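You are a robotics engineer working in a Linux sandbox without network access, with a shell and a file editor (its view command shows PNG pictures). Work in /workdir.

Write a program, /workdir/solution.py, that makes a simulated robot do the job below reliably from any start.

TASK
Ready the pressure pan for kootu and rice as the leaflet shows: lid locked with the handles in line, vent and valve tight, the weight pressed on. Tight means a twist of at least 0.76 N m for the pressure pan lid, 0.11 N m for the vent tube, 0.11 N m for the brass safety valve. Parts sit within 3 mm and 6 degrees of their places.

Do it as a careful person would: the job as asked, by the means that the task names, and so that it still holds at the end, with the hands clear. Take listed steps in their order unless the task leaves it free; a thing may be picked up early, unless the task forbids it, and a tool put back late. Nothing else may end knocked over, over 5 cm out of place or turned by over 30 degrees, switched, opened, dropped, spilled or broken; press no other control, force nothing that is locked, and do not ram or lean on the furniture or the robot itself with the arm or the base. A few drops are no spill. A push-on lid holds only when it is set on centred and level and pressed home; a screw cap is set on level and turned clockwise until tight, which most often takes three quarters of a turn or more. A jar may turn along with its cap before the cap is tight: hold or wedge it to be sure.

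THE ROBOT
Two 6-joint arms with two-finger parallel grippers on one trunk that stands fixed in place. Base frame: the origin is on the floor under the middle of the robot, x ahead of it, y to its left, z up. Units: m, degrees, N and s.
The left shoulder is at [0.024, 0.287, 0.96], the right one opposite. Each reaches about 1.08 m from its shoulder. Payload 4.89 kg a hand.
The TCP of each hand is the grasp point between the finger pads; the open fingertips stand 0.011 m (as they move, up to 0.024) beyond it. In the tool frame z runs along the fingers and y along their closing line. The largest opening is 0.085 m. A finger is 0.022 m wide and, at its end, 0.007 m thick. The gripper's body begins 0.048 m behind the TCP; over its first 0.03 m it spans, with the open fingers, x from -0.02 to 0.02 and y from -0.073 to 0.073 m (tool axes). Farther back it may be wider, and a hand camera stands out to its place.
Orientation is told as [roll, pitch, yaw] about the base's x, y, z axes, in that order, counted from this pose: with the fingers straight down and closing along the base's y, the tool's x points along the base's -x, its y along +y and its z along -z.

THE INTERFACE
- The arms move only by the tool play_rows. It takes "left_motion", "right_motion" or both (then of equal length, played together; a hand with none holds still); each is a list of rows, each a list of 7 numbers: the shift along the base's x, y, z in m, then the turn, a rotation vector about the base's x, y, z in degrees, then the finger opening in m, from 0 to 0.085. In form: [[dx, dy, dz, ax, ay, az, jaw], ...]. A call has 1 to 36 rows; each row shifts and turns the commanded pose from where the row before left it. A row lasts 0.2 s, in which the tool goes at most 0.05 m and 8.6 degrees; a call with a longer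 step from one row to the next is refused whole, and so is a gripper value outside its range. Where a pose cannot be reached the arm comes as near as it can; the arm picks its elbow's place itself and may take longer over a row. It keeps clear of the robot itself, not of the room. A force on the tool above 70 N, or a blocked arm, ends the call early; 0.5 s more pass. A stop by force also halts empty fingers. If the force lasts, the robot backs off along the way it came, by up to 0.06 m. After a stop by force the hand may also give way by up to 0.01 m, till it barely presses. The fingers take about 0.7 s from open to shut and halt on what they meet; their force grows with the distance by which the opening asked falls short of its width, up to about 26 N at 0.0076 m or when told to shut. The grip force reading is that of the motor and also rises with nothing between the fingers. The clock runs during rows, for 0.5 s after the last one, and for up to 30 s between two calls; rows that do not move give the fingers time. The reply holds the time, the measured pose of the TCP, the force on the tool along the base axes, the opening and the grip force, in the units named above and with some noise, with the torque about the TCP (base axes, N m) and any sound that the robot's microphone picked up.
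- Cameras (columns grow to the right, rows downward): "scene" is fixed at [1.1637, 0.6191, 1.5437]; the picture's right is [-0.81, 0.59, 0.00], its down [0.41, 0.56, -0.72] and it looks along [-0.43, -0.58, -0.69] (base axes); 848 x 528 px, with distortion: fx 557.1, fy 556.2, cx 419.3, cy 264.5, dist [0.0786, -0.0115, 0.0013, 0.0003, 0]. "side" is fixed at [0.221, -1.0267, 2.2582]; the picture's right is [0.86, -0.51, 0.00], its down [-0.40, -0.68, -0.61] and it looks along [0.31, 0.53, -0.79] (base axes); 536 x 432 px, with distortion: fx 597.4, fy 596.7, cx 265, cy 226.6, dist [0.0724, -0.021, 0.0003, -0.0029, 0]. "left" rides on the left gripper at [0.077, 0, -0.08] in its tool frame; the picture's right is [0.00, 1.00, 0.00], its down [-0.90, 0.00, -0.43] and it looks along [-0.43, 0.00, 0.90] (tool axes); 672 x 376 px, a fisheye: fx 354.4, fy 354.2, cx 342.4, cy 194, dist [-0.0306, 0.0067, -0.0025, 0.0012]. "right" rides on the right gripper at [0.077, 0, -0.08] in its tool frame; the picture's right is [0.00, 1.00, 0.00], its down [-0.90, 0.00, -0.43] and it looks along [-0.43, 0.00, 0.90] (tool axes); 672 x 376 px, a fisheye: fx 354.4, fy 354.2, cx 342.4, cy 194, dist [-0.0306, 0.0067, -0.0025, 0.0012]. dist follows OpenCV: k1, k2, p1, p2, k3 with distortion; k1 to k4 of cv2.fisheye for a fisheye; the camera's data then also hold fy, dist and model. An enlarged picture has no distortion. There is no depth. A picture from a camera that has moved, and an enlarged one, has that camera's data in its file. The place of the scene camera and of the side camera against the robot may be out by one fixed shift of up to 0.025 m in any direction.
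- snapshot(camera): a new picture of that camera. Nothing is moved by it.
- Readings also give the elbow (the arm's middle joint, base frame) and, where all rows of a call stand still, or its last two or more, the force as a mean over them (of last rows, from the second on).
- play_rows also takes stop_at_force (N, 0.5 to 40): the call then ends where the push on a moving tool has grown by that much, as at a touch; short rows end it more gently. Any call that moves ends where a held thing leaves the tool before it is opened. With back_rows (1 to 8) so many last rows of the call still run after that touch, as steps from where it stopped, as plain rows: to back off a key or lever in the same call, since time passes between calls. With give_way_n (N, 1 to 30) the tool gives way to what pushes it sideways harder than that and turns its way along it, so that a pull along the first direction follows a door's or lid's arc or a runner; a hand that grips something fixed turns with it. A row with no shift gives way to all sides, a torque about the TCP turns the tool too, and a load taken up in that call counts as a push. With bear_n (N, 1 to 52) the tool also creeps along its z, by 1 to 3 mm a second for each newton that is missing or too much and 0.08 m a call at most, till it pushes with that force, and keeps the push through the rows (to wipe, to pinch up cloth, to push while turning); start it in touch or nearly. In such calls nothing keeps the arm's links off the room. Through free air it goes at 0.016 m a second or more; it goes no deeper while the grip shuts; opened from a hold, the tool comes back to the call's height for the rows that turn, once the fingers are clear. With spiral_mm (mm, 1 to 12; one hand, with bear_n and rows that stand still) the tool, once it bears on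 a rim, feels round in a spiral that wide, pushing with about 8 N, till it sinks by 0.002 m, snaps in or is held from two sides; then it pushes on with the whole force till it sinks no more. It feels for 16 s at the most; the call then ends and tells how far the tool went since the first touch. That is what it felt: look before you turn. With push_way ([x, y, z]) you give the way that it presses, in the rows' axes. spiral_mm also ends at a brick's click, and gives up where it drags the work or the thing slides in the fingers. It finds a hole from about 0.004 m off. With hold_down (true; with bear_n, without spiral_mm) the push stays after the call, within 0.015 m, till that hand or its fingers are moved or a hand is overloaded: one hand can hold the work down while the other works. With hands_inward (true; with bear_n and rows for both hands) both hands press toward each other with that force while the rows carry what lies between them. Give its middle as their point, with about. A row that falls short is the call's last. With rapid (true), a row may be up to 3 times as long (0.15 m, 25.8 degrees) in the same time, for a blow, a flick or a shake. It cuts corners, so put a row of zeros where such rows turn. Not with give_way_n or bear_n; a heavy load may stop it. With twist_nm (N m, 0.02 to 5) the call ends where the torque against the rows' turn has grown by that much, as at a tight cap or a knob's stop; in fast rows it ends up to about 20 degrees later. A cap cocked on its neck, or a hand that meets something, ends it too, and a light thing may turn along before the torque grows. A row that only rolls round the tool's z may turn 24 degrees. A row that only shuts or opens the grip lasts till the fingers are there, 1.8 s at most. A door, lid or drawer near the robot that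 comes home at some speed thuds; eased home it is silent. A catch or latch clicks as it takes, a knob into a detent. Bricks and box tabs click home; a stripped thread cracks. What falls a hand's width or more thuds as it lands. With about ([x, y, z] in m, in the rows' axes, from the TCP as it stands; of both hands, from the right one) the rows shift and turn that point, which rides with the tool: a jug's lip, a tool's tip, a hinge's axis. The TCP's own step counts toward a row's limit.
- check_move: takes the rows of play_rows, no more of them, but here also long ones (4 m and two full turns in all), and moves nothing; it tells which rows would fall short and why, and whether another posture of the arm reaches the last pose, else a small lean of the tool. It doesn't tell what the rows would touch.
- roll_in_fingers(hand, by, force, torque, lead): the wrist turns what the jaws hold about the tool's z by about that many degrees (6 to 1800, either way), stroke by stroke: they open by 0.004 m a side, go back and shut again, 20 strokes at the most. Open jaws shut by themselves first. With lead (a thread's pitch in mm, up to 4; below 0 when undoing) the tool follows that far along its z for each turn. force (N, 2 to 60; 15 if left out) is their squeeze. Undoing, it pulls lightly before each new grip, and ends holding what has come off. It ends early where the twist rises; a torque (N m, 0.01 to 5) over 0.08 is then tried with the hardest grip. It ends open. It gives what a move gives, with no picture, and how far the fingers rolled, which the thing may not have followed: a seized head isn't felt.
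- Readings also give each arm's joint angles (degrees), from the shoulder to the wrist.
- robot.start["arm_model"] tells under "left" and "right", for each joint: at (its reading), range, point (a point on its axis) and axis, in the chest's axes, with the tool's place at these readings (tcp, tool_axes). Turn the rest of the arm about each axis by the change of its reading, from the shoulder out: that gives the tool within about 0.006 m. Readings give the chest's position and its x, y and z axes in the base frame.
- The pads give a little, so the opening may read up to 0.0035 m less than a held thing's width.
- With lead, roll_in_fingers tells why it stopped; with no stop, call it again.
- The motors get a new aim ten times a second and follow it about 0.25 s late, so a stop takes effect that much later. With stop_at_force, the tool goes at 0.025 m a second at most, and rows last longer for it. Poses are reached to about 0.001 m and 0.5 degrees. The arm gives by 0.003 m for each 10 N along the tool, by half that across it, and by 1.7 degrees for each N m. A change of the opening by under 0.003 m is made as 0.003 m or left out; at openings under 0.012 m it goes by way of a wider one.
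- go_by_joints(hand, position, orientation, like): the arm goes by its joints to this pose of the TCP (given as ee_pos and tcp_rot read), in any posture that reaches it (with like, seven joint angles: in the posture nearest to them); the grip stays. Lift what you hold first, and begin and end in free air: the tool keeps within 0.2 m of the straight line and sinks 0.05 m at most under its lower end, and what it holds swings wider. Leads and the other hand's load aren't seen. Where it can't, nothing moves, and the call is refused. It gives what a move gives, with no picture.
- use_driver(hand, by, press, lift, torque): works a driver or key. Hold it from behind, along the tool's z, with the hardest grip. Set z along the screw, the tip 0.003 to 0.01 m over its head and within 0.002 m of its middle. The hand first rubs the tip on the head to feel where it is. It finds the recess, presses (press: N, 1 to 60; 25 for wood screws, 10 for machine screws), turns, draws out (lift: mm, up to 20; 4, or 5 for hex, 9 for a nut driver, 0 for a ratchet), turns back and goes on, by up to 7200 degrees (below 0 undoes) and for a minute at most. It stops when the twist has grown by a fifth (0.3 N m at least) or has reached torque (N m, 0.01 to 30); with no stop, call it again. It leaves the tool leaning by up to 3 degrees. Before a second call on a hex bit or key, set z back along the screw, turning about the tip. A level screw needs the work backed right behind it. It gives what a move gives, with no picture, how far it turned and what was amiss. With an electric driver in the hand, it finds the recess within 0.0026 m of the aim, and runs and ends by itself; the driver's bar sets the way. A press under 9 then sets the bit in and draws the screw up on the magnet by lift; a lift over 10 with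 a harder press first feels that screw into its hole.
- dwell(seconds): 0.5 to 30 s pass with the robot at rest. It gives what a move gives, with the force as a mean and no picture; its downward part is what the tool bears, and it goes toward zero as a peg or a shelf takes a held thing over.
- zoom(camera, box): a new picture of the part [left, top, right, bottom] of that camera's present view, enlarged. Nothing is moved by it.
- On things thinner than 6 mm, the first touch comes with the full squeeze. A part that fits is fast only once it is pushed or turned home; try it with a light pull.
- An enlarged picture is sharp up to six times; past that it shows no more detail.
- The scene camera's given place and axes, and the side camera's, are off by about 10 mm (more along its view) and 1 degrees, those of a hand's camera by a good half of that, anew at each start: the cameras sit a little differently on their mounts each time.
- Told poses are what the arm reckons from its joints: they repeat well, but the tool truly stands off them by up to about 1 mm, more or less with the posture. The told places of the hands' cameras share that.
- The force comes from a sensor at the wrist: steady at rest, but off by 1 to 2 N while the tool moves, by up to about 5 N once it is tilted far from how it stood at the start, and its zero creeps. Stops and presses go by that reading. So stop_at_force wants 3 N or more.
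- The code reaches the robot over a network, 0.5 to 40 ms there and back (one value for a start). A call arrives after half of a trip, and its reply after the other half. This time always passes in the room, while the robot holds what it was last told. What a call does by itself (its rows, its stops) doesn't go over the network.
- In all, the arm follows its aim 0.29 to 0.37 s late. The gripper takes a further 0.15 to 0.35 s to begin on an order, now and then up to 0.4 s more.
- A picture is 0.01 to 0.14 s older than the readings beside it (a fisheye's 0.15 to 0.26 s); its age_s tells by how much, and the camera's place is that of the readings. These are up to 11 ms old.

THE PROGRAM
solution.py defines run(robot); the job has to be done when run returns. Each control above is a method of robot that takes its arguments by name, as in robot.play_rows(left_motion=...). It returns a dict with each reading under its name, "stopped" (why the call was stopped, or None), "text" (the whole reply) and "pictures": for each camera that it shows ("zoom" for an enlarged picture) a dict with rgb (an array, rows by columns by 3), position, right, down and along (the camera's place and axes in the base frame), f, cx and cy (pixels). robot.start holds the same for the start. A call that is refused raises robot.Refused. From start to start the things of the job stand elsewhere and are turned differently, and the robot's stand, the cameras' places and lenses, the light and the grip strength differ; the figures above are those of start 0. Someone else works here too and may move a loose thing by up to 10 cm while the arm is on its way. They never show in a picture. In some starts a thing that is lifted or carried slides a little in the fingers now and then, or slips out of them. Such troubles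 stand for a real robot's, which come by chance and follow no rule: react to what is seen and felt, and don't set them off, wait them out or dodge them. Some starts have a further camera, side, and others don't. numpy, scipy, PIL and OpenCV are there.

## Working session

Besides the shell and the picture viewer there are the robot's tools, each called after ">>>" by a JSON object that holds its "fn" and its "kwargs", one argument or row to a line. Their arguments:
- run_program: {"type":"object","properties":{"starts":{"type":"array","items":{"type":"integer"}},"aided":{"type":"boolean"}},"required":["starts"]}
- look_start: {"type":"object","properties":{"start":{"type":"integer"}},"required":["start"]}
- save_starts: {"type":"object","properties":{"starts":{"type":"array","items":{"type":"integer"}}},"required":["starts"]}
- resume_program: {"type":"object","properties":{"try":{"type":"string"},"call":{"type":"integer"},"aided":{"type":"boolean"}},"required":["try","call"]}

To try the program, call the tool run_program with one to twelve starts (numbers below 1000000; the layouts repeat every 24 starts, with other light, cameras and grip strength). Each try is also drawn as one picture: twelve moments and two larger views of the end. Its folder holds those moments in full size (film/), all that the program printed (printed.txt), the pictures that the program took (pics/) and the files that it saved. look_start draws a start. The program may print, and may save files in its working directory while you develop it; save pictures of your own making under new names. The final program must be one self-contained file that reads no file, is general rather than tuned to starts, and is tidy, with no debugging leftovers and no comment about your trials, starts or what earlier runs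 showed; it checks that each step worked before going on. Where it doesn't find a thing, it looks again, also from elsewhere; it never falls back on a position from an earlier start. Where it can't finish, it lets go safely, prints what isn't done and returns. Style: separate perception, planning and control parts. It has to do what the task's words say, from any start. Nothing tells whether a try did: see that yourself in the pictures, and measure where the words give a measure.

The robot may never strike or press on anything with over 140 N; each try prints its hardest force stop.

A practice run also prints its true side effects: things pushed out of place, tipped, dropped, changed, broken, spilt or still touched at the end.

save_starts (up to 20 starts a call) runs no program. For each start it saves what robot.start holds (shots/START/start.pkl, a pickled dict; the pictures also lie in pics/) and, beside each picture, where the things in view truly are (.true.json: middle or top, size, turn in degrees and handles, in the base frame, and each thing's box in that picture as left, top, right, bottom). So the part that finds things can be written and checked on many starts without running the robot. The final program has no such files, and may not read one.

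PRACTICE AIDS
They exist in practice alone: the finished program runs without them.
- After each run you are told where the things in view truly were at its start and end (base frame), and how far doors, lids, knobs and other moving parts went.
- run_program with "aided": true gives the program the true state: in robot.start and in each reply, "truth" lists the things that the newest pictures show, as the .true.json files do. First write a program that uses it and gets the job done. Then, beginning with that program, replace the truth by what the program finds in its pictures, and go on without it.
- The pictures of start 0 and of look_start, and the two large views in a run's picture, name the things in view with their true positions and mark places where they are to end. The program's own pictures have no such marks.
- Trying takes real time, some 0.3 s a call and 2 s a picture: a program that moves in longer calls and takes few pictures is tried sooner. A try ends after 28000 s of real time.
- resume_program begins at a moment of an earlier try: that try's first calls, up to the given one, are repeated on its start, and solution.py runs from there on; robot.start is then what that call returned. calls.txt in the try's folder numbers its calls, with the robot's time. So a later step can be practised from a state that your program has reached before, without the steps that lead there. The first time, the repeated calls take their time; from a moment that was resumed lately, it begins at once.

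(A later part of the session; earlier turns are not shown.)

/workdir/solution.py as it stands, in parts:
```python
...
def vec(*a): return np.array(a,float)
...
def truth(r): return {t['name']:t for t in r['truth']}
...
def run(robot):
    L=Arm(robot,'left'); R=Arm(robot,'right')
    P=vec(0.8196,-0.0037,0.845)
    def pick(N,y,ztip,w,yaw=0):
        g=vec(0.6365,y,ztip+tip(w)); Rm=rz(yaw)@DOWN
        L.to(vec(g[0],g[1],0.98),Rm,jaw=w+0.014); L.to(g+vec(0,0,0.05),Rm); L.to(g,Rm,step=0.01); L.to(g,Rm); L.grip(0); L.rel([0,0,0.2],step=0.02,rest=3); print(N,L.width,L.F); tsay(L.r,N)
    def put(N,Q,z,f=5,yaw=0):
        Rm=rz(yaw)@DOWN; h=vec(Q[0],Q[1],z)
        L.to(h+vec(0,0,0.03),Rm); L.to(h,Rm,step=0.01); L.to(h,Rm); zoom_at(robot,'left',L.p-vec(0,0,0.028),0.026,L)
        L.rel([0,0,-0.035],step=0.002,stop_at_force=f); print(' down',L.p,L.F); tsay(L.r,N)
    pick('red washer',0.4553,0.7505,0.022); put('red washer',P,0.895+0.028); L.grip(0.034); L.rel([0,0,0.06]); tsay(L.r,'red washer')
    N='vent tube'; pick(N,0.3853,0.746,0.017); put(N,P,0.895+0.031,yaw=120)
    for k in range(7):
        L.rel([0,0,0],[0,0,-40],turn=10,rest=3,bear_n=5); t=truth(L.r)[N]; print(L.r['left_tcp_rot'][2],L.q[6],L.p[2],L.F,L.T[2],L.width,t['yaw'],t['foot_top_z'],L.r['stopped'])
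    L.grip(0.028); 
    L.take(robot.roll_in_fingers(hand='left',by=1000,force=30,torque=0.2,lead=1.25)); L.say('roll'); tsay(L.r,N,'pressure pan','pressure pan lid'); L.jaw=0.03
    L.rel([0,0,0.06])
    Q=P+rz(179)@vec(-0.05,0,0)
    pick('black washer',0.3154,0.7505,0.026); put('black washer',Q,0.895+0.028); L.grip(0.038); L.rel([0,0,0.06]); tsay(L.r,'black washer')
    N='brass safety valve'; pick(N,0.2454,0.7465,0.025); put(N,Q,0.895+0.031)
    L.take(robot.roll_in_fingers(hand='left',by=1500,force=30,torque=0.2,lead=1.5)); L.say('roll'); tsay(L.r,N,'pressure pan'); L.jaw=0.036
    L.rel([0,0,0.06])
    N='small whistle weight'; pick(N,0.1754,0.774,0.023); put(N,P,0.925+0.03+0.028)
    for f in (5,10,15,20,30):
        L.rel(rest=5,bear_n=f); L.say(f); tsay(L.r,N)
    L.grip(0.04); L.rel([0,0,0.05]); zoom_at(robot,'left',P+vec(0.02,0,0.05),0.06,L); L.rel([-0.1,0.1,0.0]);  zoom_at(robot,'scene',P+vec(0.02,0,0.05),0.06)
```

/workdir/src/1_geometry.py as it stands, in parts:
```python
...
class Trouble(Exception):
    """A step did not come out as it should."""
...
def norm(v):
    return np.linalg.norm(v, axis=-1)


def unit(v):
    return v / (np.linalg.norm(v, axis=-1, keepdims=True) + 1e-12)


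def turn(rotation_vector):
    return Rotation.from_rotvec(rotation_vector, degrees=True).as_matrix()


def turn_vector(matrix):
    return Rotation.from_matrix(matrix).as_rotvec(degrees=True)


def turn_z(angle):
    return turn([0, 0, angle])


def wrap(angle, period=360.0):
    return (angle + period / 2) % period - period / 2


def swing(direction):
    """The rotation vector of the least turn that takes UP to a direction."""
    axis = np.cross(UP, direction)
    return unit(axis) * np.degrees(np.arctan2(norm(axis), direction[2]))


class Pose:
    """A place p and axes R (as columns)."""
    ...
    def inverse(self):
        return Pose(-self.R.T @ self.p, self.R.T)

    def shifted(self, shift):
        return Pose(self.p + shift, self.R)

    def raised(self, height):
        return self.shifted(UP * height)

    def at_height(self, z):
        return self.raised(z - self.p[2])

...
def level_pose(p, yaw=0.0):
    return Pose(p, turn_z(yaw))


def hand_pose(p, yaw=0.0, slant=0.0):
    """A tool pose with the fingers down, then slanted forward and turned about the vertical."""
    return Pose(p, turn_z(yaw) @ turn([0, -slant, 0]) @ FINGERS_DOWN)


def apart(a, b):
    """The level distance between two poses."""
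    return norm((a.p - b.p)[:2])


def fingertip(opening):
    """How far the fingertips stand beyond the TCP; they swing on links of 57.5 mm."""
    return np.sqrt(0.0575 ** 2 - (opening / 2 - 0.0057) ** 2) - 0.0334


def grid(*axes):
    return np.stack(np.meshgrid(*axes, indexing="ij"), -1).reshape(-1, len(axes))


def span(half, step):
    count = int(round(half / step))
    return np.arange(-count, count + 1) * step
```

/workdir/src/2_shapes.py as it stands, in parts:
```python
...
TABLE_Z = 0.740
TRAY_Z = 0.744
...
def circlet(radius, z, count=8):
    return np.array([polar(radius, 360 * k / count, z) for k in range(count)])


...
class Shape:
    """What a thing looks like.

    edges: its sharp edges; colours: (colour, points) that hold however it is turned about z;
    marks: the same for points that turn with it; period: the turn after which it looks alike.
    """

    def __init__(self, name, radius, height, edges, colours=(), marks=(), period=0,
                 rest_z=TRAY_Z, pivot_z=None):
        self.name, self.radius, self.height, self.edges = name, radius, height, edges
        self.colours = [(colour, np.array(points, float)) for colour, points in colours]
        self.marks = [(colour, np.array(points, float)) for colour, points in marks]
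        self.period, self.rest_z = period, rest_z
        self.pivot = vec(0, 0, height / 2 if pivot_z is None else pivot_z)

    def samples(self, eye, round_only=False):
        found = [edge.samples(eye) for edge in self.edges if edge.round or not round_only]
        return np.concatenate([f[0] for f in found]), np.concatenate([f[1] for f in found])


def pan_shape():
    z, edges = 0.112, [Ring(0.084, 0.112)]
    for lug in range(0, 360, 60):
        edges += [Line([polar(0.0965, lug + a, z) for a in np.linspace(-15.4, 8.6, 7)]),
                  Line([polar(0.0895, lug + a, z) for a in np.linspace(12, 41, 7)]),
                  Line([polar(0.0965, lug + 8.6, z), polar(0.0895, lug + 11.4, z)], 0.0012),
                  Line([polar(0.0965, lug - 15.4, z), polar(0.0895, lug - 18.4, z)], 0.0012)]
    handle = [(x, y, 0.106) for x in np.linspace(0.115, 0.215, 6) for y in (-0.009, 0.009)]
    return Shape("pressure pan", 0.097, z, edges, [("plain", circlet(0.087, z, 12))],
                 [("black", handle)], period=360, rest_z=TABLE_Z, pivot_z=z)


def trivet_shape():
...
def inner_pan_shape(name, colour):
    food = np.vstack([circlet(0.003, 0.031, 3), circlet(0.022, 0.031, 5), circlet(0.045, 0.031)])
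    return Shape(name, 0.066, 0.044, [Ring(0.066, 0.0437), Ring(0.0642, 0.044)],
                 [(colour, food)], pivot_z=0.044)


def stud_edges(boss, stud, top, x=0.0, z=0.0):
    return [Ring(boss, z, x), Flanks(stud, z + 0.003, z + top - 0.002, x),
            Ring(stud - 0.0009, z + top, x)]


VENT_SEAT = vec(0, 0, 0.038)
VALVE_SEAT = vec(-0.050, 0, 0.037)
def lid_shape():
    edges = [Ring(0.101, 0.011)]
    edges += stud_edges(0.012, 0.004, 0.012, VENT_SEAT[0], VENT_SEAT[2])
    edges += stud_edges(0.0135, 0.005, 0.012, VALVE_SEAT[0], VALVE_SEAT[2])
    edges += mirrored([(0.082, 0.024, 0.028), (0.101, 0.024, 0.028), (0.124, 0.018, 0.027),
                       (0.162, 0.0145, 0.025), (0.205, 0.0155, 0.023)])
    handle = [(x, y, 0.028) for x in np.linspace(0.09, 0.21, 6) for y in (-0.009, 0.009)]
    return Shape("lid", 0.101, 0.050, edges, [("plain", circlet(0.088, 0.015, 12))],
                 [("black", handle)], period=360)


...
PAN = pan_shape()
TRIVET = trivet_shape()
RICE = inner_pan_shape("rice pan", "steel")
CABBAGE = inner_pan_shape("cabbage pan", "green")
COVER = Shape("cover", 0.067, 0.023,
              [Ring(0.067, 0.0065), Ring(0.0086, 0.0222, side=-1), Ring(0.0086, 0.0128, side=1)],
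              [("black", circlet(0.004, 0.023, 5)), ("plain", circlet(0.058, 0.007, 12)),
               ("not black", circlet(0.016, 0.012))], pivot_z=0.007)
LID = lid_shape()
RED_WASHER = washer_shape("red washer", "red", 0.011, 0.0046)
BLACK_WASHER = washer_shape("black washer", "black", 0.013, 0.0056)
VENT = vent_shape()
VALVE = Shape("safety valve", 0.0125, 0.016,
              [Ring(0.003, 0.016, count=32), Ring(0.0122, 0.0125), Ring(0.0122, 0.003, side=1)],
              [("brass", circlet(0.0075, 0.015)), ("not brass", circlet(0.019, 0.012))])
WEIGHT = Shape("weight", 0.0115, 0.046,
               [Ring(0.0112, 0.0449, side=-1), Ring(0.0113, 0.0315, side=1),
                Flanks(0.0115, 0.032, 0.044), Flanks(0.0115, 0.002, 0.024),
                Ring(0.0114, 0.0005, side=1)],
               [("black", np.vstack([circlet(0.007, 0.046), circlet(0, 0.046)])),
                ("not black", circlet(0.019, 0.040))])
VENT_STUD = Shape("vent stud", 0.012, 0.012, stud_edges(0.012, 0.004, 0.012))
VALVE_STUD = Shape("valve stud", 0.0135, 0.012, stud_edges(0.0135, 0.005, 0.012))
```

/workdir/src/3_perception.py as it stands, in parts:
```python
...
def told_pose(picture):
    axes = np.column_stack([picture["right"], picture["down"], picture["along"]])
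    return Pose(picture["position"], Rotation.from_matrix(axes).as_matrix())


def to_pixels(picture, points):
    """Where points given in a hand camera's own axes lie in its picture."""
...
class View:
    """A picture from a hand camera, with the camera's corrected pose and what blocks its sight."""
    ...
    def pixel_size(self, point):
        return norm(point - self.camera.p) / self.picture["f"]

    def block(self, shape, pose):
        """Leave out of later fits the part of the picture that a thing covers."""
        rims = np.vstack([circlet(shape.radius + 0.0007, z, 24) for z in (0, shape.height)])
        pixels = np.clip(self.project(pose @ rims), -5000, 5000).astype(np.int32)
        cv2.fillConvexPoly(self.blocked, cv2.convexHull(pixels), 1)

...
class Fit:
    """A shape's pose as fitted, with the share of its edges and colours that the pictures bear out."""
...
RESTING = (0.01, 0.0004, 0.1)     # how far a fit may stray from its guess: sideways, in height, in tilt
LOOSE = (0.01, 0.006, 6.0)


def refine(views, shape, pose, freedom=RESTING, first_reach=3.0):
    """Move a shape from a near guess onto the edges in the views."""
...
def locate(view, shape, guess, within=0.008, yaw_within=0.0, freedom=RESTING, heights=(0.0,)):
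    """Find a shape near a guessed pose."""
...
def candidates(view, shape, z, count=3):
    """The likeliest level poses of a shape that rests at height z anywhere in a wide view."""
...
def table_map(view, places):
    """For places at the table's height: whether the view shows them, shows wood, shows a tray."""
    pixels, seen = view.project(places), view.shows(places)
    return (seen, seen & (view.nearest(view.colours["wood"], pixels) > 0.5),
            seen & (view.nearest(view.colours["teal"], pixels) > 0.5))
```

```bash
cd /workdir && python3 - <<'E'
import json,glob,numpy as np,pickle
for s in range(24):
    T={}
    for f in glob.glob(f'shots/{s}/pics/*.true.json'):
        for t in json.load(open(f))['things']:
            T.setdefault(t['name'],{})[tuple(t['centre'])]=t
    def g(n):
        return list(T.get(n,{}).values())
    p=g('pressure pan')[0]; a=np.radians(p['yaw']); ax=np.array(p['centre'][:2])-0.0678*np.array([np.cos(a),np.sin(a)])
    o=f"{s} pan {ax.round(3)} {p['yaw']} "
    for n,k in (('lifting trivet','tr'),('cabbage pan','cab'),('flat pan cover','cov'),('pressure pan lid','lid'),('small whistle weight','w'),('red washer','red')):
        t=g(n)
        if t: o+=f"{k} {t[0]['centre'][0]:.2f},{t[0]['centre'][1]:.2f} "
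    for n in T:
        if 'tray' in n or 'leaf' in n:
            for t in g(n): o+=f"{n[:4]} {t['centre'][0]:.2f},{t['centre'][1]:.2f} "
    d=pickle.load(open(f'shots/{s}/start.pkl','rb'))
    print(o)
print(g('leaflet'))
print(d.keys())
E
```

```text
0 pan [ 0.922 -0.044] -177.0 tr 0.77,-0.28 cab 0.94,-0.30 cov 0.93,-0.48 lid 0.90,0.28 w 0.73,0.14 red 0.74,0.42 teal 0.84,-0.38 
1 pan [ 0.93 -0.05] -180.0 tr 0.77,-0.28 cab 0.94,-0.30 cov 0.93,-0.48 lid 0.90,0.27 w 0.74,0.12 red 0.74,0.41 teal 0.84,-0.38 
2 pan [ 0.918 -0.105] 179.0 tr 0.76,-0.32 cab 0.94,-0.33 cov 0.93,-0.51 lid 0.90,0.22 w 0.74,0.09 red 0.74,0.36 
3 pan [0.93 0.  ] -180.0 tr 0.77,-0.22 cab 0.94,-0.23 cov 0.93,-0.41 lid 0.90,0.33 w 0.74,0.18 red 0.73,0.46 teal 0.85,-0.32 teal 0.85,0.32 
4 pan [ 0.876 -0.113] 180.0 tr 0.73,-0.32 cab 0.90,-0.34 cov 0.89,-0.52 lid 0.85,0.21 w 0.69,0.07 red 0.69,0.35 teal 0.80,0.21 
5 pan [ 0.819 -0.007] 179.0 tr 0.65,-0.21 cab 0.83,-0.23 cov 0.82,-0.41 lid 0.80,0.32 w 0.64,0.17 red 0.64,0.46 teal 0.75,0.32 teal 0.73,-0.31 
6 pan [0.866 0.045] -176.0 tr 0.72,-0.18 cab 0.89,-0.21 cov 0.87,-0.39 lid 0.85,0.37 w 0.69,0.23 red 0.69,0.51 teal 0.79,-0.28 
7 pan [ 0.88 -0.05] -180.0 tr 0.71,-0.28 cab 0.89,-0.29 cov 0.89,-0.47 lid 0.85,0.27 w 0.68,0.14 red 0.69,0.41 teal 0.80,0.27 teal 0.80,-0.38 
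8 pan [ 0.925 -0.009] -177.0 tr 0.78,-0.23 cab 0.95,-0.26 cov 0.93,-0.43 lid 0.90,0.31 w 0.74,0.17 red 0.74,0.45 teal 0.85,-0.33 
9 pan [0.88 0.1 ] -180.0 tr 0.71,-0.11 cab 0.89,-0.14 cov 0.87,-0.32 lid 0.85,0.42 w 0.69,0.28 red 0.69,0.56 teal 0.80,0.41 teal 0.79,-0.21 
10 pan [ 0.83 -0.1 ] -180.0 tr 0.66,-0.34 cab 0.84,-0.35 cov 0.84,-0.53 lid 0.80,0.22 w 0.64,0.07 red 0.64,0.35 teal 0.75,-0.43 teal 0.75,0.21 
11 pan [ 0.918 -0.055] 179.0 tr 0.75,-0.28 cab 0.93,-0.30 cov 0.91,-0.48 lid 0.89,0.27 w 0.74,0.12 red 0.73,0.40 teal 0.84,0.26 teal 0.83,-0.38 
12 pan [0.874 0.109] 179.0 tr 0.71,-0.13 cab 0.88,-0.15 cov 0.87,-0.33 lid 0.85,0.42 w 0.68,0.28 red 0.69,0.56 
13 pan [0.93 0.  ] -180.0 tr 0.77,-0.22 cab 0.94,-0.23 cov 0.94,-0.41 lid 0.89,0.33 w 0.73,0.19 red 0.73,0.47 teal 0.84,0.33 
14 pan [0.873 0.098] 177.0 tr 0.72,-0.12 cab 0.89,-0.14 cov 0.87,-0.32 lid 0.85,0.43 w 0.68,0.30 red 0.69,0.58 teal 0.79,-0.22 teal 0.80,0.43 
15 pan [ 0.83 -0.05] -180.0 tr 0.66,-0.27 cab 0.83,-0.29 cov 0.83,-0.47 lid 0.80,0.28 w 0.65,0.13 red 0.64,0.41 teal 0.74,-0.37 
16 pan [0.918 0.002] -179.0 tr 0.77,-0.22 cab 0.94,-0.23 cov 0.94,-0.41 lid 0.90,0.32 w 0.74,0.17 red 0.74,0.46 teal 0.85,0.32 
17 pan [0.867 0.048] -177.0 tr 0.71,-0.19 cab 0.89,-0.20 cov 0.89,-0.38 lid 0.85,0.37 w 0.70,0.22 red 0.69,0.50 
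18 pan [ 0.827 -0.019] 178.0 tr 0.65,-0.23 cab 0.83,-0.25 cov 0.82,-0.43 lid 0.80,0.31 w 0.64,0.17 red 0.64,0.45 teal 0.75,0.31 teal 0.73,-0.33 
19 pan [0.865 0.002] 176.0 tr 0.71,-0.22 cab 0.89,-0.24 cov 0.88,-0.42 lid 0.84,0.33 w 0.69,0.19 red 0.68,0.47 teal 0.79,-0.32 teal 0.79,0.33 
20 pan [0.875 0.043] 179.0 tr 0.72,-0.17 cab 0.90,-0.20 cov 0.88,-0.38 lid 0.85,0.37 w 0.69,0.23 red 0.69,0.51 teal 0.80,0.36 teal 0.80,-0.27 
21 pan [0.93 0.  ] -180.0 tr 0.76,-0.24 cab 0.94,-0.24 cov 0.94,-0.42 lid 0.90,0.33 w 0.75,0.18 red 0.73,0.46 teal 0.85,-0.33 
22 pan [ 0.925 -0.051] -180.0 tr 0.76,-0.28 cab 0.94,-0.29 cov 0.94,-0.47 lid 0.90,0.28 w 0.74,0.14 red 0.73,0.41 teal 0.84,0.28 
23 pan [0.93 0.05] -180.0 tr 0.77,-0.17 cab 0.95,-0.19 cov 0.94,-0.37 lid 0.90,0.36 w 0.74,0.22 red 0.73,0.50 teal 0.85,0.36 
[]
dict_keys(['stopped', 'text', 'clock', 'left_ee_pos', 'left_tcp_rot', 'left_force', 'left_wrist_torque', 'left_grip_width', 'left_finger_force', 'left_joint angles', 'left_elbow', 'right_ee_pos', 'right_tcp_rot', 'right_force', 'right_wrist_torque', 'right_grip_width', 'right_finger_force', 'right_joint angles', 'right_elbow', 'chest position', 'chest axes', 'pictures', 'arm_model'])
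```

```bash
cd /workdir && df -h . | tail -1 && head -20 runs/010_start5/calls.txt | cut -c1-200 && cat runs/010_start5/printed.txt | cut -c1-260 | tail -32; python3 - <<'E'
import pickle,numpy as np
from scipy.spatial.transform import Rotation as R
L=pickle.load(open('/workdir/runs/004_start5/log.pkl','rb'))
for h in ('left','right'):
    M=[];P=[]
    for tag,hand,p,Rt,c in L:
        if hand!=h: continue
        C=np.c_[c['right'],c['down'],c['along']]
        M.append(Rt.T@C); P.append(Rt.T@(c['position']-p))
    r=R.from_matrix(M); m=r.mean()
    print(h,(r*m.inv()).as_rotvec(degrees=True).std(0),np.std(P,0),np.mean(P,0))
E
```

```text
/dev/vda        252G  1.8G   80G   3% /
1 1.7 s play_rows
2 3.3 s play_rows
3 4.3 s play_rows
4 5.9 s play_rows
5 9.2 s play_rows
6 10.0 s play_rows
7 11.6 s play_rows
8 14.4 s play_rows
9 14.4 s snapshot
10 19.3 s play_rows
11 20.7 s play_rows
12 24.2 s play_rows
13 24.3 s snapshot
14 25.7 s play_rows
15 25.7 s zoom
16 27.5 s play_rows
17 29.4 s play_rows
18 31.4 s play_rows
19 32.2 s play_rows
20 34.6 s play_rows
-120.0 -99.7 0.9146 [-1.52  0.22  4.83] 0.03 0.0189 151.0 [0.889, 0.931] None
-159.8 -139.5 0.9145 [-1.29  0.38  4.4 ] 0.03 0.0189 111.0 [0.888, 0.93] None
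[237.9] l roll p[ 0.8195 -0.0038  0.911 ] r[-0.1, -0.5, -81.3] w0.0282 g0.0 F[-0.17  0.12 -0.19] T[-0.02 -0.01  0.  ] {'stopped': 'the twist at the wrist rose to the torque asked for', 'fingers rolled': '857.0', 'strokes': '7'}
     vent tube [0.82, -0.005, 0.906] -54.0 0 [0.885, 0.927]
     pressure pan [0.754, 0.002, 0.796] 174.0 0 [0.74, 0.852]
     pressure pan lid [0.756, 0.002, 0.87] 173.0 0 [0.845, 0.894]
black washer 0.0259 [0.03 0.43 0.28]
     black washer [0.636, 0.315, 0.954] -90.0 0 [0.953, 0.955]
 down [0.8594 0.0061 0.9174] [ 0.6 -0.2  1. ]
     black washer [0.859, 0.006, 0.897] -89.0 0 [0.896, 0.898]
     black washer [0.861, 0.005, 0.883] -91.0 6 [0.88, 0.886]
brass safety valve 0.025 [ 0.19  0.14 -0.34]
     brass safety valve [0.636, 0.245, 0.952] -90.0 0 [0.944, 0.96]
 down [0.8572 0.0065 0.9175] [0.4 0.  0.6]
     brass safety valve [0.857, 0.007, 0.899] -89.0 1 [0.891, 0.907]
[313.2] l roll p[0.8567 0.0084 0.9229] r[-0.1, -0.6, 9.8] w0.0 g31.1 F[ 0.98 -0.15  1.07] T[-0.01  0.1   0.02] {'stopped': 'the grip shut on nothing', 'fingers rolled': '350.0', 'strokes': '3'}
     brass safety valve [0.86, 0.01, 0.89] -53.0 2 [0.882, 0.899]
     pressure pan [0.754, 0.001, 0.796] 173.0 0 [0.74, 0.852]
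small whistle weight 0.0221 [ 0.07  0.53 -0.12]
     small whistle weight [0.637, 0.175, 0.967] -90.0 0 [0.944, 0.99]
 down [ 0.8197 -0.0032  0.9808] [ 0.3 -0.2  0.9]
     small whistle weight [0.82, -0.003, 0.95] -90.0 0 [0.927, 0.973]
[332.5] l 5 p[ 0.8196 -0.0031  0.9807] r[-0.1, -0.2, -0.3] w0.0221 g38.1 F[ 0.74 -0.17  4.03] T[0.04 0.11 0.01] 
     small whistle weight [0.82, -0.003, 0.95] -91.0 0 [0.927, 0.973]
[334.4] l 10 p[ 0.8195 -0.003   0.9807] r[-0.2, -0.3, -0.3] w0.0221 g38.8 F[ 0.69 -0.02  8.69] T[0.02 0.09 0.02] 
     small whistle weight [0.82, -0.003, 0.95] -91.0 0 [0.927, 0.973]
[336.2] l 15 p[ 0.8196 -0.0029  0.9806] r[-0.1, -0.2, -0.3] w0.0221 g39.0 F[ 0.19  0.44 13.73] T[0.08 0.2  0.  ] 
     small whistle weight [0.82, -0.003, 0.95] -91.0 0 [0.927, 0.973]
[338.0] l 20 p[ 0.8195 -0.0029  0.9803] r[-0.2, -0.6, -0.2] w0.0221 g38.7 F[-0.83  1.54 18.39] T[0.08 0.05 0.02] 
     small whistle weight [0.82, -0.003, 0.95] -90.0 0 [0.927, 0.973]
[339.8] l 30 p[ 0.8198 -0.0026  0.9788] r[-0.5, -0.7, -0.2] w0.0221 g38.4 F[-0.39  3.13 26.45] T[-0.01  0.07  0.02] 
     small whistle weight [0.82, -0.003, 0.95] -91.0 1 [0.927, 0.973]
left [0.03836588 0.05294758 0.02169049] [1.84251466e-04 7.43093371e-05 1.73202076e-04] [ 0.07756985  0.00153841 -0.07965358]
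right [0.05309791 0.03733942 0.02695927] [6.19233085e-05 1.43494005e-04 2.87886846e-04] [ 0.07526175 -0.00111052 -0.07965814]
```

```bash
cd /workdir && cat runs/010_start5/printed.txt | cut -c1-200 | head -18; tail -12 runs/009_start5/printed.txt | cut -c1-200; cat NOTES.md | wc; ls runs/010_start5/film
```

```text
red washer 0.0221 [-0.4  -0.27  0.53]
     red washer [0.637, 0.455, 0.955] -90.0 0 [0.954, 0.956]
 down [ 0.8192 -0.0038  0.9144] [-0.5  0.2  0.5]
     red washer [0.82, -0.004, 0.894] -90.0 1 [0.893, 0.895]
     red washer [0.819, -0.003, 0.884] -91.0 0 [0.883, 0.885]
vent tube 0.0189 [ 0.1   0.11 -0.27]
     vent tube [0.637, 0.386, 0.965] -90.0 0 [0.944, 0.987]
 down [ 0.819  -0.0037  0.9198] [-0.6  0.1  0.2]
     vent tube [0.82, -0.004, 0.915] 29.0 0 [0.894, 0.936]
80.0 100.3 0.9197 [-4.42  1.32  4.83] 0.01 0.0189 -10.0 [0.894, 0.936] None
40.0 60.3 0.915 [-0.67  0.55  3.59] 0.03 0.0189 -50.0 [0.889, 0.931] None
0.1 20.5 0.9149 [-0.68  0.26  4.54] 0.03 0.0189 -90.0 [0.889, 0.931] None
-40.0 -19.7 0.9147 [-0.93  0.91  4.46] 0.02 0.0189 -129.0 [0.889, 0.931] None
-79.8 -59.5 0.9146 [-1.31  0.52  4.4 ] 0.03 0.0189 -169.0 [0.889, 0.931] None
-120.0 -99.7 0.9146 [-1.52  0.22  4.83] 0.03 0.0189 151.0 [0.889, 0.931] None
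-159.8 -139.5 0.9145 [-1.29  0.38  4.4 ] 0.03 0.0189 111.0 [0.888, 0.93] None
[237.9] l roll p[ 0.8195 -0.0038  0.911 ] r[-0.1, -0.5, -81.3] w0.0282 g0.0 F[-0.17  0.12 -0.19] T[-0.02 -0.01  0.  ] {'stopped': 'the twist at the wrist rose to the torque asked for', 'fingers rolled
     vent tube [0.82, -0.005, 0.906] -54.0 0 [0.885, 0.927]
7.1 [ 0.78 -3.1   0.3 ] [0.43 0.55 0.58] -172.0 -0.015 179.0 -0.004 []
4.3 [-0.73 -3.59  0.8 ] [0.48 0.48 0.58] -175.0 -0.011 179.0 -0.004 []
2.2 [-0.24 -4.05 -0.22] [0.8  0.71 0.51] -177.0 -0.008 179.0 -0.004 []
0.4 [ 0.91 -1.6   0.38] [0.36 0.38 0.17] -178.0 -0.006 179.0 -0.004 []
-0.7 [ 0.11 -2.5   0.36] [0.44 0.26 0.66] -180.0 -0.005 179.0 -0.003 []
-1.8 [ 1.04 -1.69 -2.95] [0.55 0.51 0.58] 179.0 -0.004 179.0 -0.003 []
-2.7 [-0.67 -3.27 -3.99] [0.52 0.73 0.73] 179.0 -0.003 179.0 -0.003 []
-2.9 [-0.58 -6.5  -4.49] [1.38 1.39 1.37] 178.0 -0.002 179.0 -0.003 []
-3.2 [-0.45 -7.47 -4.74] [1.75 1.7  1.73] 178.0 -0.002 179.0 -0.003 []
-3.6 [ -0.35 -12.27  -4.28] [2.69 2.62 2.67] 178.0 -0.001 179.0 -0.002 []
     pressure pan lid [0.755, -0.002, 0.87] 179.0 0 [0.845, 0.894]
     pressure pan [0.752, -0.003, 0.796] 179.0 0 [0.74, 0.852]
     34     759    4638
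00_28s.png
01_45s.png
02_56s.png
03_73s.png
04_90s.png
05_102s.png
06_122s.png
07_136s.png
08_160s.png
09_265s.png
10_313s.png
11_345s.png
```

View /workdir/start0/pics/000_side.png

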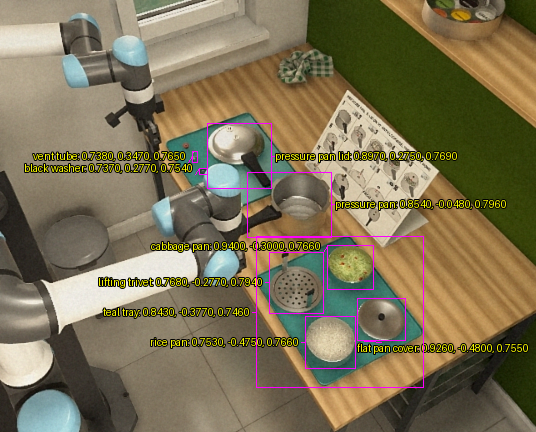

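```bash
cd /workdir && cat > src/4_planning.py <<'E'
# ======================================================================================
# Planning: reach, grips, routes and where the pan has to stand
# ======================================================================================

ARM_BASES = {"left": vec(0.06, 0.42), "right": vec(0.06, -0.42)}
CAMERA_PLACE = vec(0.077, 0, -0.08)
YAW_LIMIT = 122
LID_FOOT = 0.105                  # the height of the closed lid's foot above the pan's


def spare_reach(side, p):
    """How much farther out an upright hand could go at that height."""
    stretch = np.sqrt(max(0.817 ** 2 - (p[2] - 0.718) ** 2, 0)) + 0.1
    return np.hypot(stretch, 0.134) - norm(p[:2] - ARM_BASES[side])


def within_reach(side, pose, spare=0.006):
    """The pose, drawn in toward the shoulder as far as an upright hand needs."""
    short = max(0.0, spare - spare_reach(side, pose.p))
    return pose.shifted(np.r_[unit(ARM_BASES[side] - pose.p[:2]) * short, 0])


def upright(tool):
    """A tool pose with its axes swapped so that z points up and the yaw is the hand's."""
    return Pose(tool.p, tool.R @ FINGERS_DOWN)


def viewing_pose(target, distance, yaw=0.0, slant=0.0, ahead=17.0, aside=0.0):
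    """The tool pose whose camera sees the target so many degrees off the fingers' direction."""
    pose = hand_pose([0, 0, 0], yaw, slant)
    sight = turn([aside, -ahead, 0]) @ UP
    return pose.shifted(target - pose @ (CAMERA_PLACE + distance * sight))


class Grip:
    """How a thing is held: the fingertips' place and the hand's yaw in the thing's frame."""

    def __init__(self, tips, width, opening, release, hover, yaw=0.0):
        self.tool = hand_pose(vec(*tips) + UP * fingertip(width), yaw)
        self.width, self.opening, self.release, self.hover = width, opening, release, hover


WALL_GRIP = Grip((0, -0.065, 0.032), 0.0038, 0.022, 0.0125, 0.030)
GRIPS = {TRIVET: Grip((-0.0645, 0, 0.086), 0.0221, 0.040, 0.031, 0.030),
         RICE: WALL_GRIP,
         CABBAGE: WALL_GRIP,
         COVER: Grip((0, 0, 0.0115), 0.0174, 0.036, 0.030, 0.030),
         LID: Grip((-0.0255, 0, 0.0390), 0.0582, 0.075, 0.072, 0.028, yaw=90),
         RED_WASHER: Grip((0, 0, -0.004), 0.0221, 0.036, 0.032, 0.022),
         BLACK_WASHER: Grip((0, 0, -0.004), 0.0259, 0.040, 0.036, 0.022),
         VENT: Grip((0, 0, 0.002), 0.0189, 0.034, 0.028, 0.048),
         VALVE: Grip((0, 0, 0.0025), 0.0250, 0.040, 0.034, 0.026),
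         WEIGHT: Grip((0, 0, 0.028), 0.0221, 0.038, 0.036, 0.030)}
LID_HANDLE_GRIP = Grip((0.094, 0, 0.017), 0.0499, 0.062, 0.064, 0.035, yaw=180)
PAN_HANDLE_WIDTH = 0.0317
PAN_HANDLE_TOOL = hand_pose((0.207, 0, 0.087), 180, 70) @ Pose(-UP * fingertip(PAN_HANDLE_WIDTH))


def hand_hull(opening):
    """Points on the underside of the fingers, knuckles, body and camera, in the tool's axes."""
    tip, half = fingertip(opening), opening / 2

    def both(*ys):
        return np.r_[ys, np.negative(ys)]

    return np.vstack([grid(both(0.011), both(half, half + 0.014), [tip]),
                      grid(span(0.02, 0.02), both(0, half + 0.015, half + 0.03), [tip - 0.040]),
                      grid(span(0.04, 0.02), span(0.06, 0.02), [tip - 0.066]),
                      grid([0.06, 0.08, 0.1], span(0.04, 0.02), [-0.060])])


def columns(shape, pose):
    """A thing as upright cylinders: rows of x, y, radius and top."""
    return np.array([[*(pose @ vec(x, 0, 0))[:2], radius, pose.p[2] + top]
                     for x, radius, top in shape.columns])


def underside(shape):
    return np.vstack([circlet(radius * share, 0, max(6, int(300 * radius * share))) + [x, 0, 0]
                      for x, radius, _ in shape.columns for share in (0.5, 1.0)])


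def headroom(points, obstacles, margin):
    """How far the points could sink before one comes within the margin of an obstacle."""
    near = norm(points[:, None, :2] - obstacles[:, :2]) < obstacles[:, 2] + margin
    return np.where(near, points[:, 2:] - obstacles[:, 3], 1.0).min(initial=1.0)


def clear_above(pose, hull, obstacles):
    return pose.raised(max(0.0, 0.012 - headroom(pose @ hull, obstacles, 0.015)))


def best_turn(side, shape, pose, obstacles):
    """Among the poses in which a thing looks alike, the one whose grip suits the hand best."""
    grip, step = GRIPS[shape], shape.period or 15
    hull = hand_hull(grip.opening)

    def cost(option):
        tool = option @ grip.tool
        yaw = abs(upright(tool).yaw)
        tight = sum(headroom(tool @ hull, obstacles, m) < 0.003 for m in (0.002, 0.006, 0.012, 0.02))
        short = max(0.0, 0.02 - spare_reach(side, tool.p + UP * grip.hover))
        return 1e4 * (yaw > YAW_LIMIT) + 150 * tight + 2e4 * short + yaw

    first = pose if shape.period else pose @ level_pose([0, 0, 0], -pose.yaw)
    return min((first @ level_pose([0, 0, 0], a) for a in range(0, 360, step)), key=cost)


def posture(tool, near_yaw=0.0):
    """A tool pose as place, lean and yaw, in which motions are straight."""
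    pose = upright(tool)
    return np.r_[pose.p, swing(pose.R[:, 2]), near_yaw + wrap(pose.yaw - near_yaw)]


def pose_of(state):
    return Pose(state[:3], turn(state[3:6]) @ turn_z(state[6]) @ FINGERS_DOWN)


def route(side, start, yaw, goal, hull, obstacles):
    """Waypoints that lead up, across at a height that clears the obstacles, and down."""
    z = max(start.p[2], goal.p[2])
    ends = posture(start.at_height(z), yaw), posture(goal.at_height(z))
    z = max(clear_above(pose_of(state), hull, obstacles).p[2] for state in np.linspace(*ends, 30))
    return [within_reach(side, end.at_height(z)) for end in (start, goal)
            if z > end.p[2] + 0.002] + [goal]


def path_rows(start, yaw, waypoints, stride, sweep):
    """The steps (shift, turn) along the waypoints, eased in and out on each stretch."""
    rows, here, last = [], posture(start, yaw), start
    for waypoint in waypoints:
        change = posture(waypoint) - here
        length = max(norm(change[:3]) / stride, (norm(change[3:6]) + abs(change[6])) / sweep)
        shares = np.r_[0.5, np.ones(int(length)), 0.5] if length > 0.5 else np.ones(1)
        for share in np.cumsum(shares) / shares.sum():
            pose = pose_of(here + share * change)
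            rows.append(np.r_[pose.p - last.p, turn_vector(pose.R @ last.R.T)])
            last = pose
        here = here + change
    return rows


def work_place(pan, places, seen, wood, tray):
    """The nearest pose of the pan, on the table and off the trays, that both hands reach upright."""
    lane = np.abs(places[:, 1] - pan.p[1]) < 0.11
    edge = np.percentile(places[wood & lane, 0], 0.5)
    best, least = pan, np.inf
    for shift in grid(np.arange(0, -0.33, -0.005), span(0.13, 0.005), [0]):
        pose = pan.shifted(shift)
        near = norm(places[:, :2] - pose.p[:2]) < 0.099
        if pose.p[0] < edge + 0.07 or (tray & near).sum() > 2:
            continue
        short = max(0.010 - spare_reach("left", pose @ vec(VALVE_SEAT[0], 0, 0.21)),
                    0.012 - spare_reach("right", pose @ vec(0, 0, 0.18)), 0.0)
        cost = 20 * short + norm(shift * [1, 1.5, 0])
        if cost < least:
            best, least = pose, cost
    return best


E
cat > src/5_control.py <<'E'
# ======================================================================================
# Control: one hand with its camera
# ======================================================================================

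class Hand:
    def __init__(self, robot, side):
        self.robot, self.side = robot, side
        self.read(robot.start)
        self.jaw = min(self.width, 0.085)
        self.lens = robot.start["pictures"].get(side) or robot.snapshot(camera=side)["pictures"][side]
        self.mount = self.pose.inverse() @ told_pose(self.lens)
        self.correction = Pose([0, 0, 0])
        self.holds, self.load = None, None      # the shape in the fingers, its pose in the tool's axes

    def read(self, reply):
        side = self.side
        angles = Rotation.from_euler("xyz", reply[side + "_tcp_rot"], degrees=True)
        self.pose = Pose(reply[side + "_ee_pos"], angles.as_matrix() @ FINGERS_DOWN)
        self.width = reply[side + "_grip_width"]
        self.force = vec(*reply.get(side + "_mean force", reply[side + "_force"]))
        self.torque = vec(*reply[side + "_wrist_torque"])
        joints = reply[side + "_joint angles"]
        self.wound = (joints[-1] - joints[0]) * (1 if side == "left" else -1)
        return reply

    def call(self, control, **arguments):
        return self.read(getattr(self.robot, control)(**arguments))

    def play(self, rows, **options):
        """Play steps (shift, turn) at the present opening; gives why they were stopped, if so."""
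        rows = [[*map(float, row), float(self.jaw)] for row in rows]
        for first in range(0, len(rows), 36):
            reply = self.call("play_rows", **{self.side + "_motion": rows[first:first + 36]}, **options)
            if reply["stopped"]:
                return reply["stopped"]
        return None

    def rest(self, count=2, **options):
        return self.play(np.zeros((count, 6)), **options)

    def go(self, *waypoints, stride=0.045, sweep=8.0):
        """Move through free air."""
        if self.holds:
            stride = min(stride, 0.03)
        rows = path_rows(self.pose, self.wound, waypoints, stride, sweep)
        stopped = self.play(rows + [np.zeros(6)] * 2)
        self.feel_load()
        if stopped or norm(self.pose.p - waypoints[-1].p) > 0.004:
            raise Trouble(f"the {self.side} hand did not get there ({stopped or 'out of reach'})")

    def settle(self, pose):
        """Take out what is left of a small miss."""
        for _ in range(3):
            if apart(self.pose, pose) < 0.00015:
                break
            self.play([np.r_[pose.p - self.pose.p, 0, 0, 0], np.zeros(6)])

    def feel(self, shift, force=4.0, stride=0.005):
        """Shift slowly; tells whether something was met on the way."""
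        count = int(norm(shift) / stride) + 1
        stopped = self.play([np.r_[shift / count, 0, 0, 0]] * count, stop_at_force=force)
        self.feel_load()
        return stopped is not None

    def lower_to(self, z, force=4.0, stride=0.005):
        return self.feel(UP * (z - self.pose.p[2]), force, stride)

    def swivel(self, axis_point, angle, sweep=2.0, **options):
        """Turn about the vertical through a point."""
        count = int(abs(angle) / sweep) + 1
        about = [*map(float, (axis_point - self.pose.p)[:2]), 0.0]
        return self.play([vec(0, 0, 0, 0, 0, angle / count)] * count + [np.zeros(6)] * 3,
                         about=about, **options)

    def twist_about(self, axis_point, free_force):
        """The torque on the tool about the vertical through a point."""
        return (self.torque + np.cross(self.pose.p - axis_point, self.force - free_force))[2]

    def open(self, opening):
        self.jaw, self.holds, self.load = opening, None, None
        self.rest()

    def shut(self, shape, pose, width):
        """Close the fingers on a thing at that pose, and make sure that they hold it."""
        self.jaw = 0.0
        self.rest(3)
        if abs(self.width - width) > min(0.003, 0.6 * width):
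            raise Trouble(f"the fingers missed the {shape.name}")
        self.holds, self.load, self.held_width = shape, self.pose.inverse() @ pose, self.width

    def feel_load(self):
        if self.holds and self.width < self.held_width - min(0.005, 0.6 * self.held_width):
            name, self.holds, self.load = self.holds.name, None, None
            raise Trouble(f"the {name} slipped out of the fingers")

    def hull(self):
        points = hand_hull(max(self.width, self.jaw))
        return np.vstack([points, self.load @ underside(self.holds)]) if self.holds else points

    def look(self, point=None, radius=None):
        """A view from the hand's camera: all of it, or enlarged around a point."""
        if point is None:
            picture = self.robot.snapshot(camera=self.side)["pictures"][self.side]
        else:
            sight = (self.pose @ self.mount @ self.correction).inverse() @ point
            size = vec(*self.lens["rgb"].shape[1::-1])
            half = np.clip(self.lens["f"] * np.arctan2(radius, norm(sight)), 56, size[1] / 2)
            middle = np.clip(to_pixels(self.lens, sight), half, size - half)
            box = [int(round(v)) for v in (*(middle - half), *(middle + half))]
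            picture = self.robot.zoom(camera=self.side, box=box)["pictures"]["zoom"]
        return View(picture, self.correction, self.pose, self.width)


E
cat > src/6_task.py <<'E'
# ======================================================================================
# The job
# ======================================================================================

LOOSE_THINGS = {"right": (TRIVET, RICE, CABBAGE, COVER),
                "left": (LID, RED_WASHER, VENT, BLACK_WASHER, VALVE, WEIGHT)}
LOOKOUTS = {"right": ((0.68, -0.24, 1.08), (0.68, -0.44, 1.05), (0.62, -0.05, 1.08), (0.56, -0.3, 1.05)),
            "left": ((0.66, 0.32, 1.02), (0.66, 0.50, 1.02), (0.66, 0.14, 1.02), (0.55, 0.32, 1.02),
                     (0.80, 0.36, 1.02))}
PARKED = {"right": hand_pose((0.48, -0.40, 1.08)), "left": hand_pose((0.48, 0.42, 1.08))}
# distance (as a share of the usual one), yaw, slant, ahead, aside
CALIBRATION_VIEWS = ((1, 0, 0, 17, 0), (1, 85, 0, 12, 0), (1.5, 30, 0, 17, 20), (1, 0, 28, 17, 0),
                     (1.5, -30, 0, 32, -10), (1, -85, 0, 12, 0))
UPRIGHT = (0.01, 0.003, 0.2)      # the freedom of a fit whose height two views settle
LID_TWIST = 1.3                   # N m, against the 0.76 asked for
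NUT_TWIST = 0.2                   # N m, against the 0.11 asked for
WORK_YAW = 55.0                   # the left hand's yaw over the lid


def is_small(shape):
    return shape.radius < 0.03


class Job:
    def __init__(self, robot):
        self.robot = robot
        self.left, self.right = Hand(robot, "left"), Hand(robot, "right")
        self.known = {}           # where each thing was last seen
        self.placed = set()
        self.home = None          # where the pan stood before it was drawn near

    def steps(self):
        return [("the right hand's camera checked", self.right, lambda: self.get_ready(self.right, TRIVET)),
                ("the pan drawn within reach", self.right, self.draw_pan),
                ("the trivet in the pan", self.right, self.put_trivet),
                ("the rice pan on the trivet", self.right, self.put_rice),
                ("the cabbage pan on the rice pan", self.right, self.put_cabbage),
                ("the cover on the cabbage pan", self.right, self.put_cover),
                ("the left hand's camera checked", self.left, lambda: self.get_ready(self.left, RED_WASHER)),
                ("the pan held by its handle", self.right, self.hold_pan),
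                ("the lid set on", self.left, self.put_lid),
                ("the lid locked", self.left, self.lock_lid),
                ("the red washer on its stud", self.left, lambda: self.put_washer(RED_WASHER, VENT_STUD)),
                ("the vent tube tight", self.left, lambda: self.screw_on(VENT, VENT_STUD, 1.25)),
                ("the black washer on its stud", self.left, lambda: self.put_washer(BLACK_WASHER, VALVE_STUD)),
                ("the safety valve tight", self.left, lambda: self.screw_on(VALVE, VALVE_STUD, 1.25)),
                ("the weight pressed on", self.left, self.put_weight),
                ("the pan back in its place", self.right, self.return_pan)]

    # ---- moving and looking ----------------------------------------------------------

    def obstacles(self, but=None):
        return np.vstack([np.zeros((0, 4))] + [columns(shape, pose) for shape, pose in self.known.items()
                                                if shape is not but])

    def move(self, hand, goal, jaw=None, but=None):
        """Take a hand to a pose, over whatever lies between."""
        hand.jaw = hand.jaw if jaw is None else jaw
        hand.go(*route(hand.side, hand.pose, hand.wound, goal, hand.hull(), self.obstacles(but)))

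    def move_near(self, hand, goal):
        """Take a hand to a pose for looking, or as near to it as is clear and within reach."""
        hand.jaw = hand.jaw if hand.holds else 0.085
        for _ in range(2):
            goal = within_reach(hand.side, clear_above(goal, hand.hull(), self.obstacles()), 0.012)
        self.move(hand, goal)

    def view_of(self, hand, shape, pose, yaw=0.0, margin=0.012):
        """An enlarged view of a thing from nearly straight above."""
        middle = pose @ shape.pivot
        distance, ahead = (0.165, 5) if is_small(shape) else (0.10 + 1.7 * shape.radius, 21)
        self.move_near(hand, viewing_pose(middle, distance, yaw, ahead=ahead))
        return hand.look(middle, shape.radius + margin)

    def survey(self, hand, lookout, wanted):
        """Note where the loose things of a hand's side lie; gives the candidates for one of them."""
        self.move_near(hand, hand_pose(lookout))
        view, found = hand.look(), []
        for shape in dict.fromkeys((*LOOSE_THINGS[hand.side], PAN, wanted)):
            if shape is wanted or not (shape in self.placed or shape is hand.holds):
                fits = candidates(view, shape, shape.rest_z)
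                if fits and fits[0].merit > (0.35 if shape in self.known else 0.2):
                    self.known[shape] = fits[0].pose.at_height(shape.rest_z)
                if shape is wanted:
                    found = [fit.pose.at_height(shape.rest_z) for fit in fits if fit.merit > 0.15]
        return found

    def guesses(self, hand, shape):
        if shape in self.known:
            yield self.known[shape]
        for lookout in LOOKOUTS[hand.side]:
            yield from self.survey(hand, lookout, shape)[:2]

    def find(self, hand, shape):
        """A close view of a thing and its pose in it; the thing is searched for where need be."""
        for guess in self.guesses(hand, shape):
            yaw = 0.0
            if shape in GRIPS:
                guess = best_turn(hand.side, shape, guess, self.obstacles(shape))
                yaw = upright(guess @ GRIPS[shape].tool).yaw
            view = self.view_of(hand, shape, guess, yaw, 0.02)
            fit = locate(view, shape, guess, 0.018, 30 if is_small(shape) else 6,
                         RESTING if hand.calibrated else ASKEW)
            if fit.good:
                self.known[shape] = fit.pose
                return view, fit.pose
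        raise Trouble(f"the {shape.name} was not found")

    def get_ready(self, hand, shape):
        """Learn how a hand's camera sits on its mount, from views of one thing."""
        other = self.left if hand is self.right else self.right
        if not other.holds:
            self.move(other, PARKED[other.side])
        _, pose = self.find(hand, shape)
        middle, sightings = pose.at_height(shape.rest_z) @ shape.pivot, []
        for share, *angles in CALIBRATION_VIEWS:
            self.move_near(hand, viewing_pose(middle, share * (0.15 + shape.radius), *angles))
            view = hand.look(middle, shape.radius + 0.025)
            fit = locate(view, shape, pose, 0.028, 0, ASKEW)
            if fit.good:
                sightings.append((view, fit))
        if len(sightings) < len(CALIBRATION_VIEWS) - 1:
            raise Trouble(f"the {shape.name} was not seen well enough")
        correction, pose, misfit = calibrate(sightings, shape)
        if misfit > 0.0006:
            raise Trouble(f"the views of the {shape.name} do not agree")
        hand.correction, hand.calibrated, self.known[shape] = correction, True, pose

    # ---- picking and carrying --------------------------------------------------------

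    def pick(self, hand, shape):
        if hand.holds is shape:
            return
        grip = GRIPS[shape]
        above, pose = self.find(hand, shape)
        pose = best_turn(hand.side, shape, pose, self.obstacles(shape))
        self.move(hand, (pose @ grip.tool).raised(grip.hover), grip.opening, but=shape)
        near = self.look_at_grip(hand, shape, pose)
        pose = refine([above, near], shape, pose, UPRIGHT, 0.0012 / near.pixel_size(pose.p)).pose
        if not Fit(shape, pose, [near]).good:
            raise Trouble(f"the {shape.name} is no longer where it was seen")
        tool = level_pose(pose.p, pose.yaw) @ grip.tool
        hand.settle(tool.at_height(hand.pose.p[2]))
        if hand.lower_to(tool.p[2]):
            raise Trouble(f"the fingers met something on the way to the {shape.name}")
        hand.shut(shape, pose, grip.width)
        del self.known[shape]
        hand.go(within_reach(hand.side, hand.pose.raised(0.025)), stride=0.012)

    @staticmethod
    def look_at_grip(hand, shape, pose):
        if is_small(shape):
            return hand.look(pose @ shape.pivot, 0.012 + max(shape.radius, 0.45 * shape.height))
        return hand.look()

    def see_load(self, hand, view):
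        """Measure how the held thing sits in the fingers, and leave it out of later fits in that view."""
        shape, expected = hand.holds, hand.pose @ hand.load
        fit = locate(view, shape, expected, 0.005, 0, LOOSE)
        if not fit.good:
            raise Trouble(f"the {shape.name} is not seen in the fingers")
        hand.load = hand.pose.inverse() @ fit.pose
        view.block(shape, fit.pose)

    # ---- the pan and what goes into it -----------------------------------------------

    def hold_pan(self):
        hand = self.right
        if hand.holds is PAN:
            return
        _, pan = self.find(hand, PAN)
        tool = pan @ PAN_HANDLE_TOOL
        self.move(hand, tool.raised(0.06), 0.06)
        if hand.lower_to(tool.p[2], 6):
            raise Trouble("the fingers met something on the way to the pan's handle")
        hand.shut(PAN, pan, PAN_HANDLE_WIDTH)
        self.placed.add(PAN)

    def slide_pan(self, goal):
        """Slide the held pan over the table, and let go of it."""
        hand = self.right
        hand.go(hand.pose.shifted((goal.p - (hand.pose @ hand.load).p) * [1, 1, 0]), stride=0.012)
        self.known[PAN] = (hand.pose @ hand.load).at_height(TABLE_Z)
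        self.let_go_of_pan()

    def let_go_of_pan(self):
        hand = self.right
        hand.open(0.06)
        hand.go(hand.pose.raised(0.09))
        self.placed.discard(PAN)

    def draw_pan(self):
        hand = self.right
        _, pan = self.find(hand, PAN)
        self.home = self.home or pan
        self.move_near(hand, viewing_pose(pan.p - [0.17, 0, 0], 0.42, ahead=22))
        places = grid(pan.p[0] + np.arange(-0.42, 0.1, 0.004), pan.p[1] + span(0.26, 0.004), [TRAY_Z])
        goal = work_place(pan, places, *table_map(hand.look(), places))
        if apart(goal, pan) > 0.004:
            self.hold_pan()
            self.slide_pan(goal)
            self.find(hand, PAN)

    def return_pan(self):
        self.move(self.left, PARKED["left"], 0.085)
        self.slide_pan(self.home)
        self.move(self.right, PARKED["right"], 0.085)

    def seat_in_pan(self, height):
        """The pose, gripped side toward the handle, of a thing that rests in the pan."""
        return self.known[PAN] @ level_pose(self.stack + UP * height, 180)

    def over_pan(self, shape, height):
        """Bring a thing over the pan's mouth and measure both; gives the thing's seat."""
        hand = self.right
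        self.pick(hand, shape)
        self.move(hand, self.seat_in_pan(PAN.height + 0.014) @ hand.load.inverse())
        view = hand.look()
        self.see_load(hand, view)
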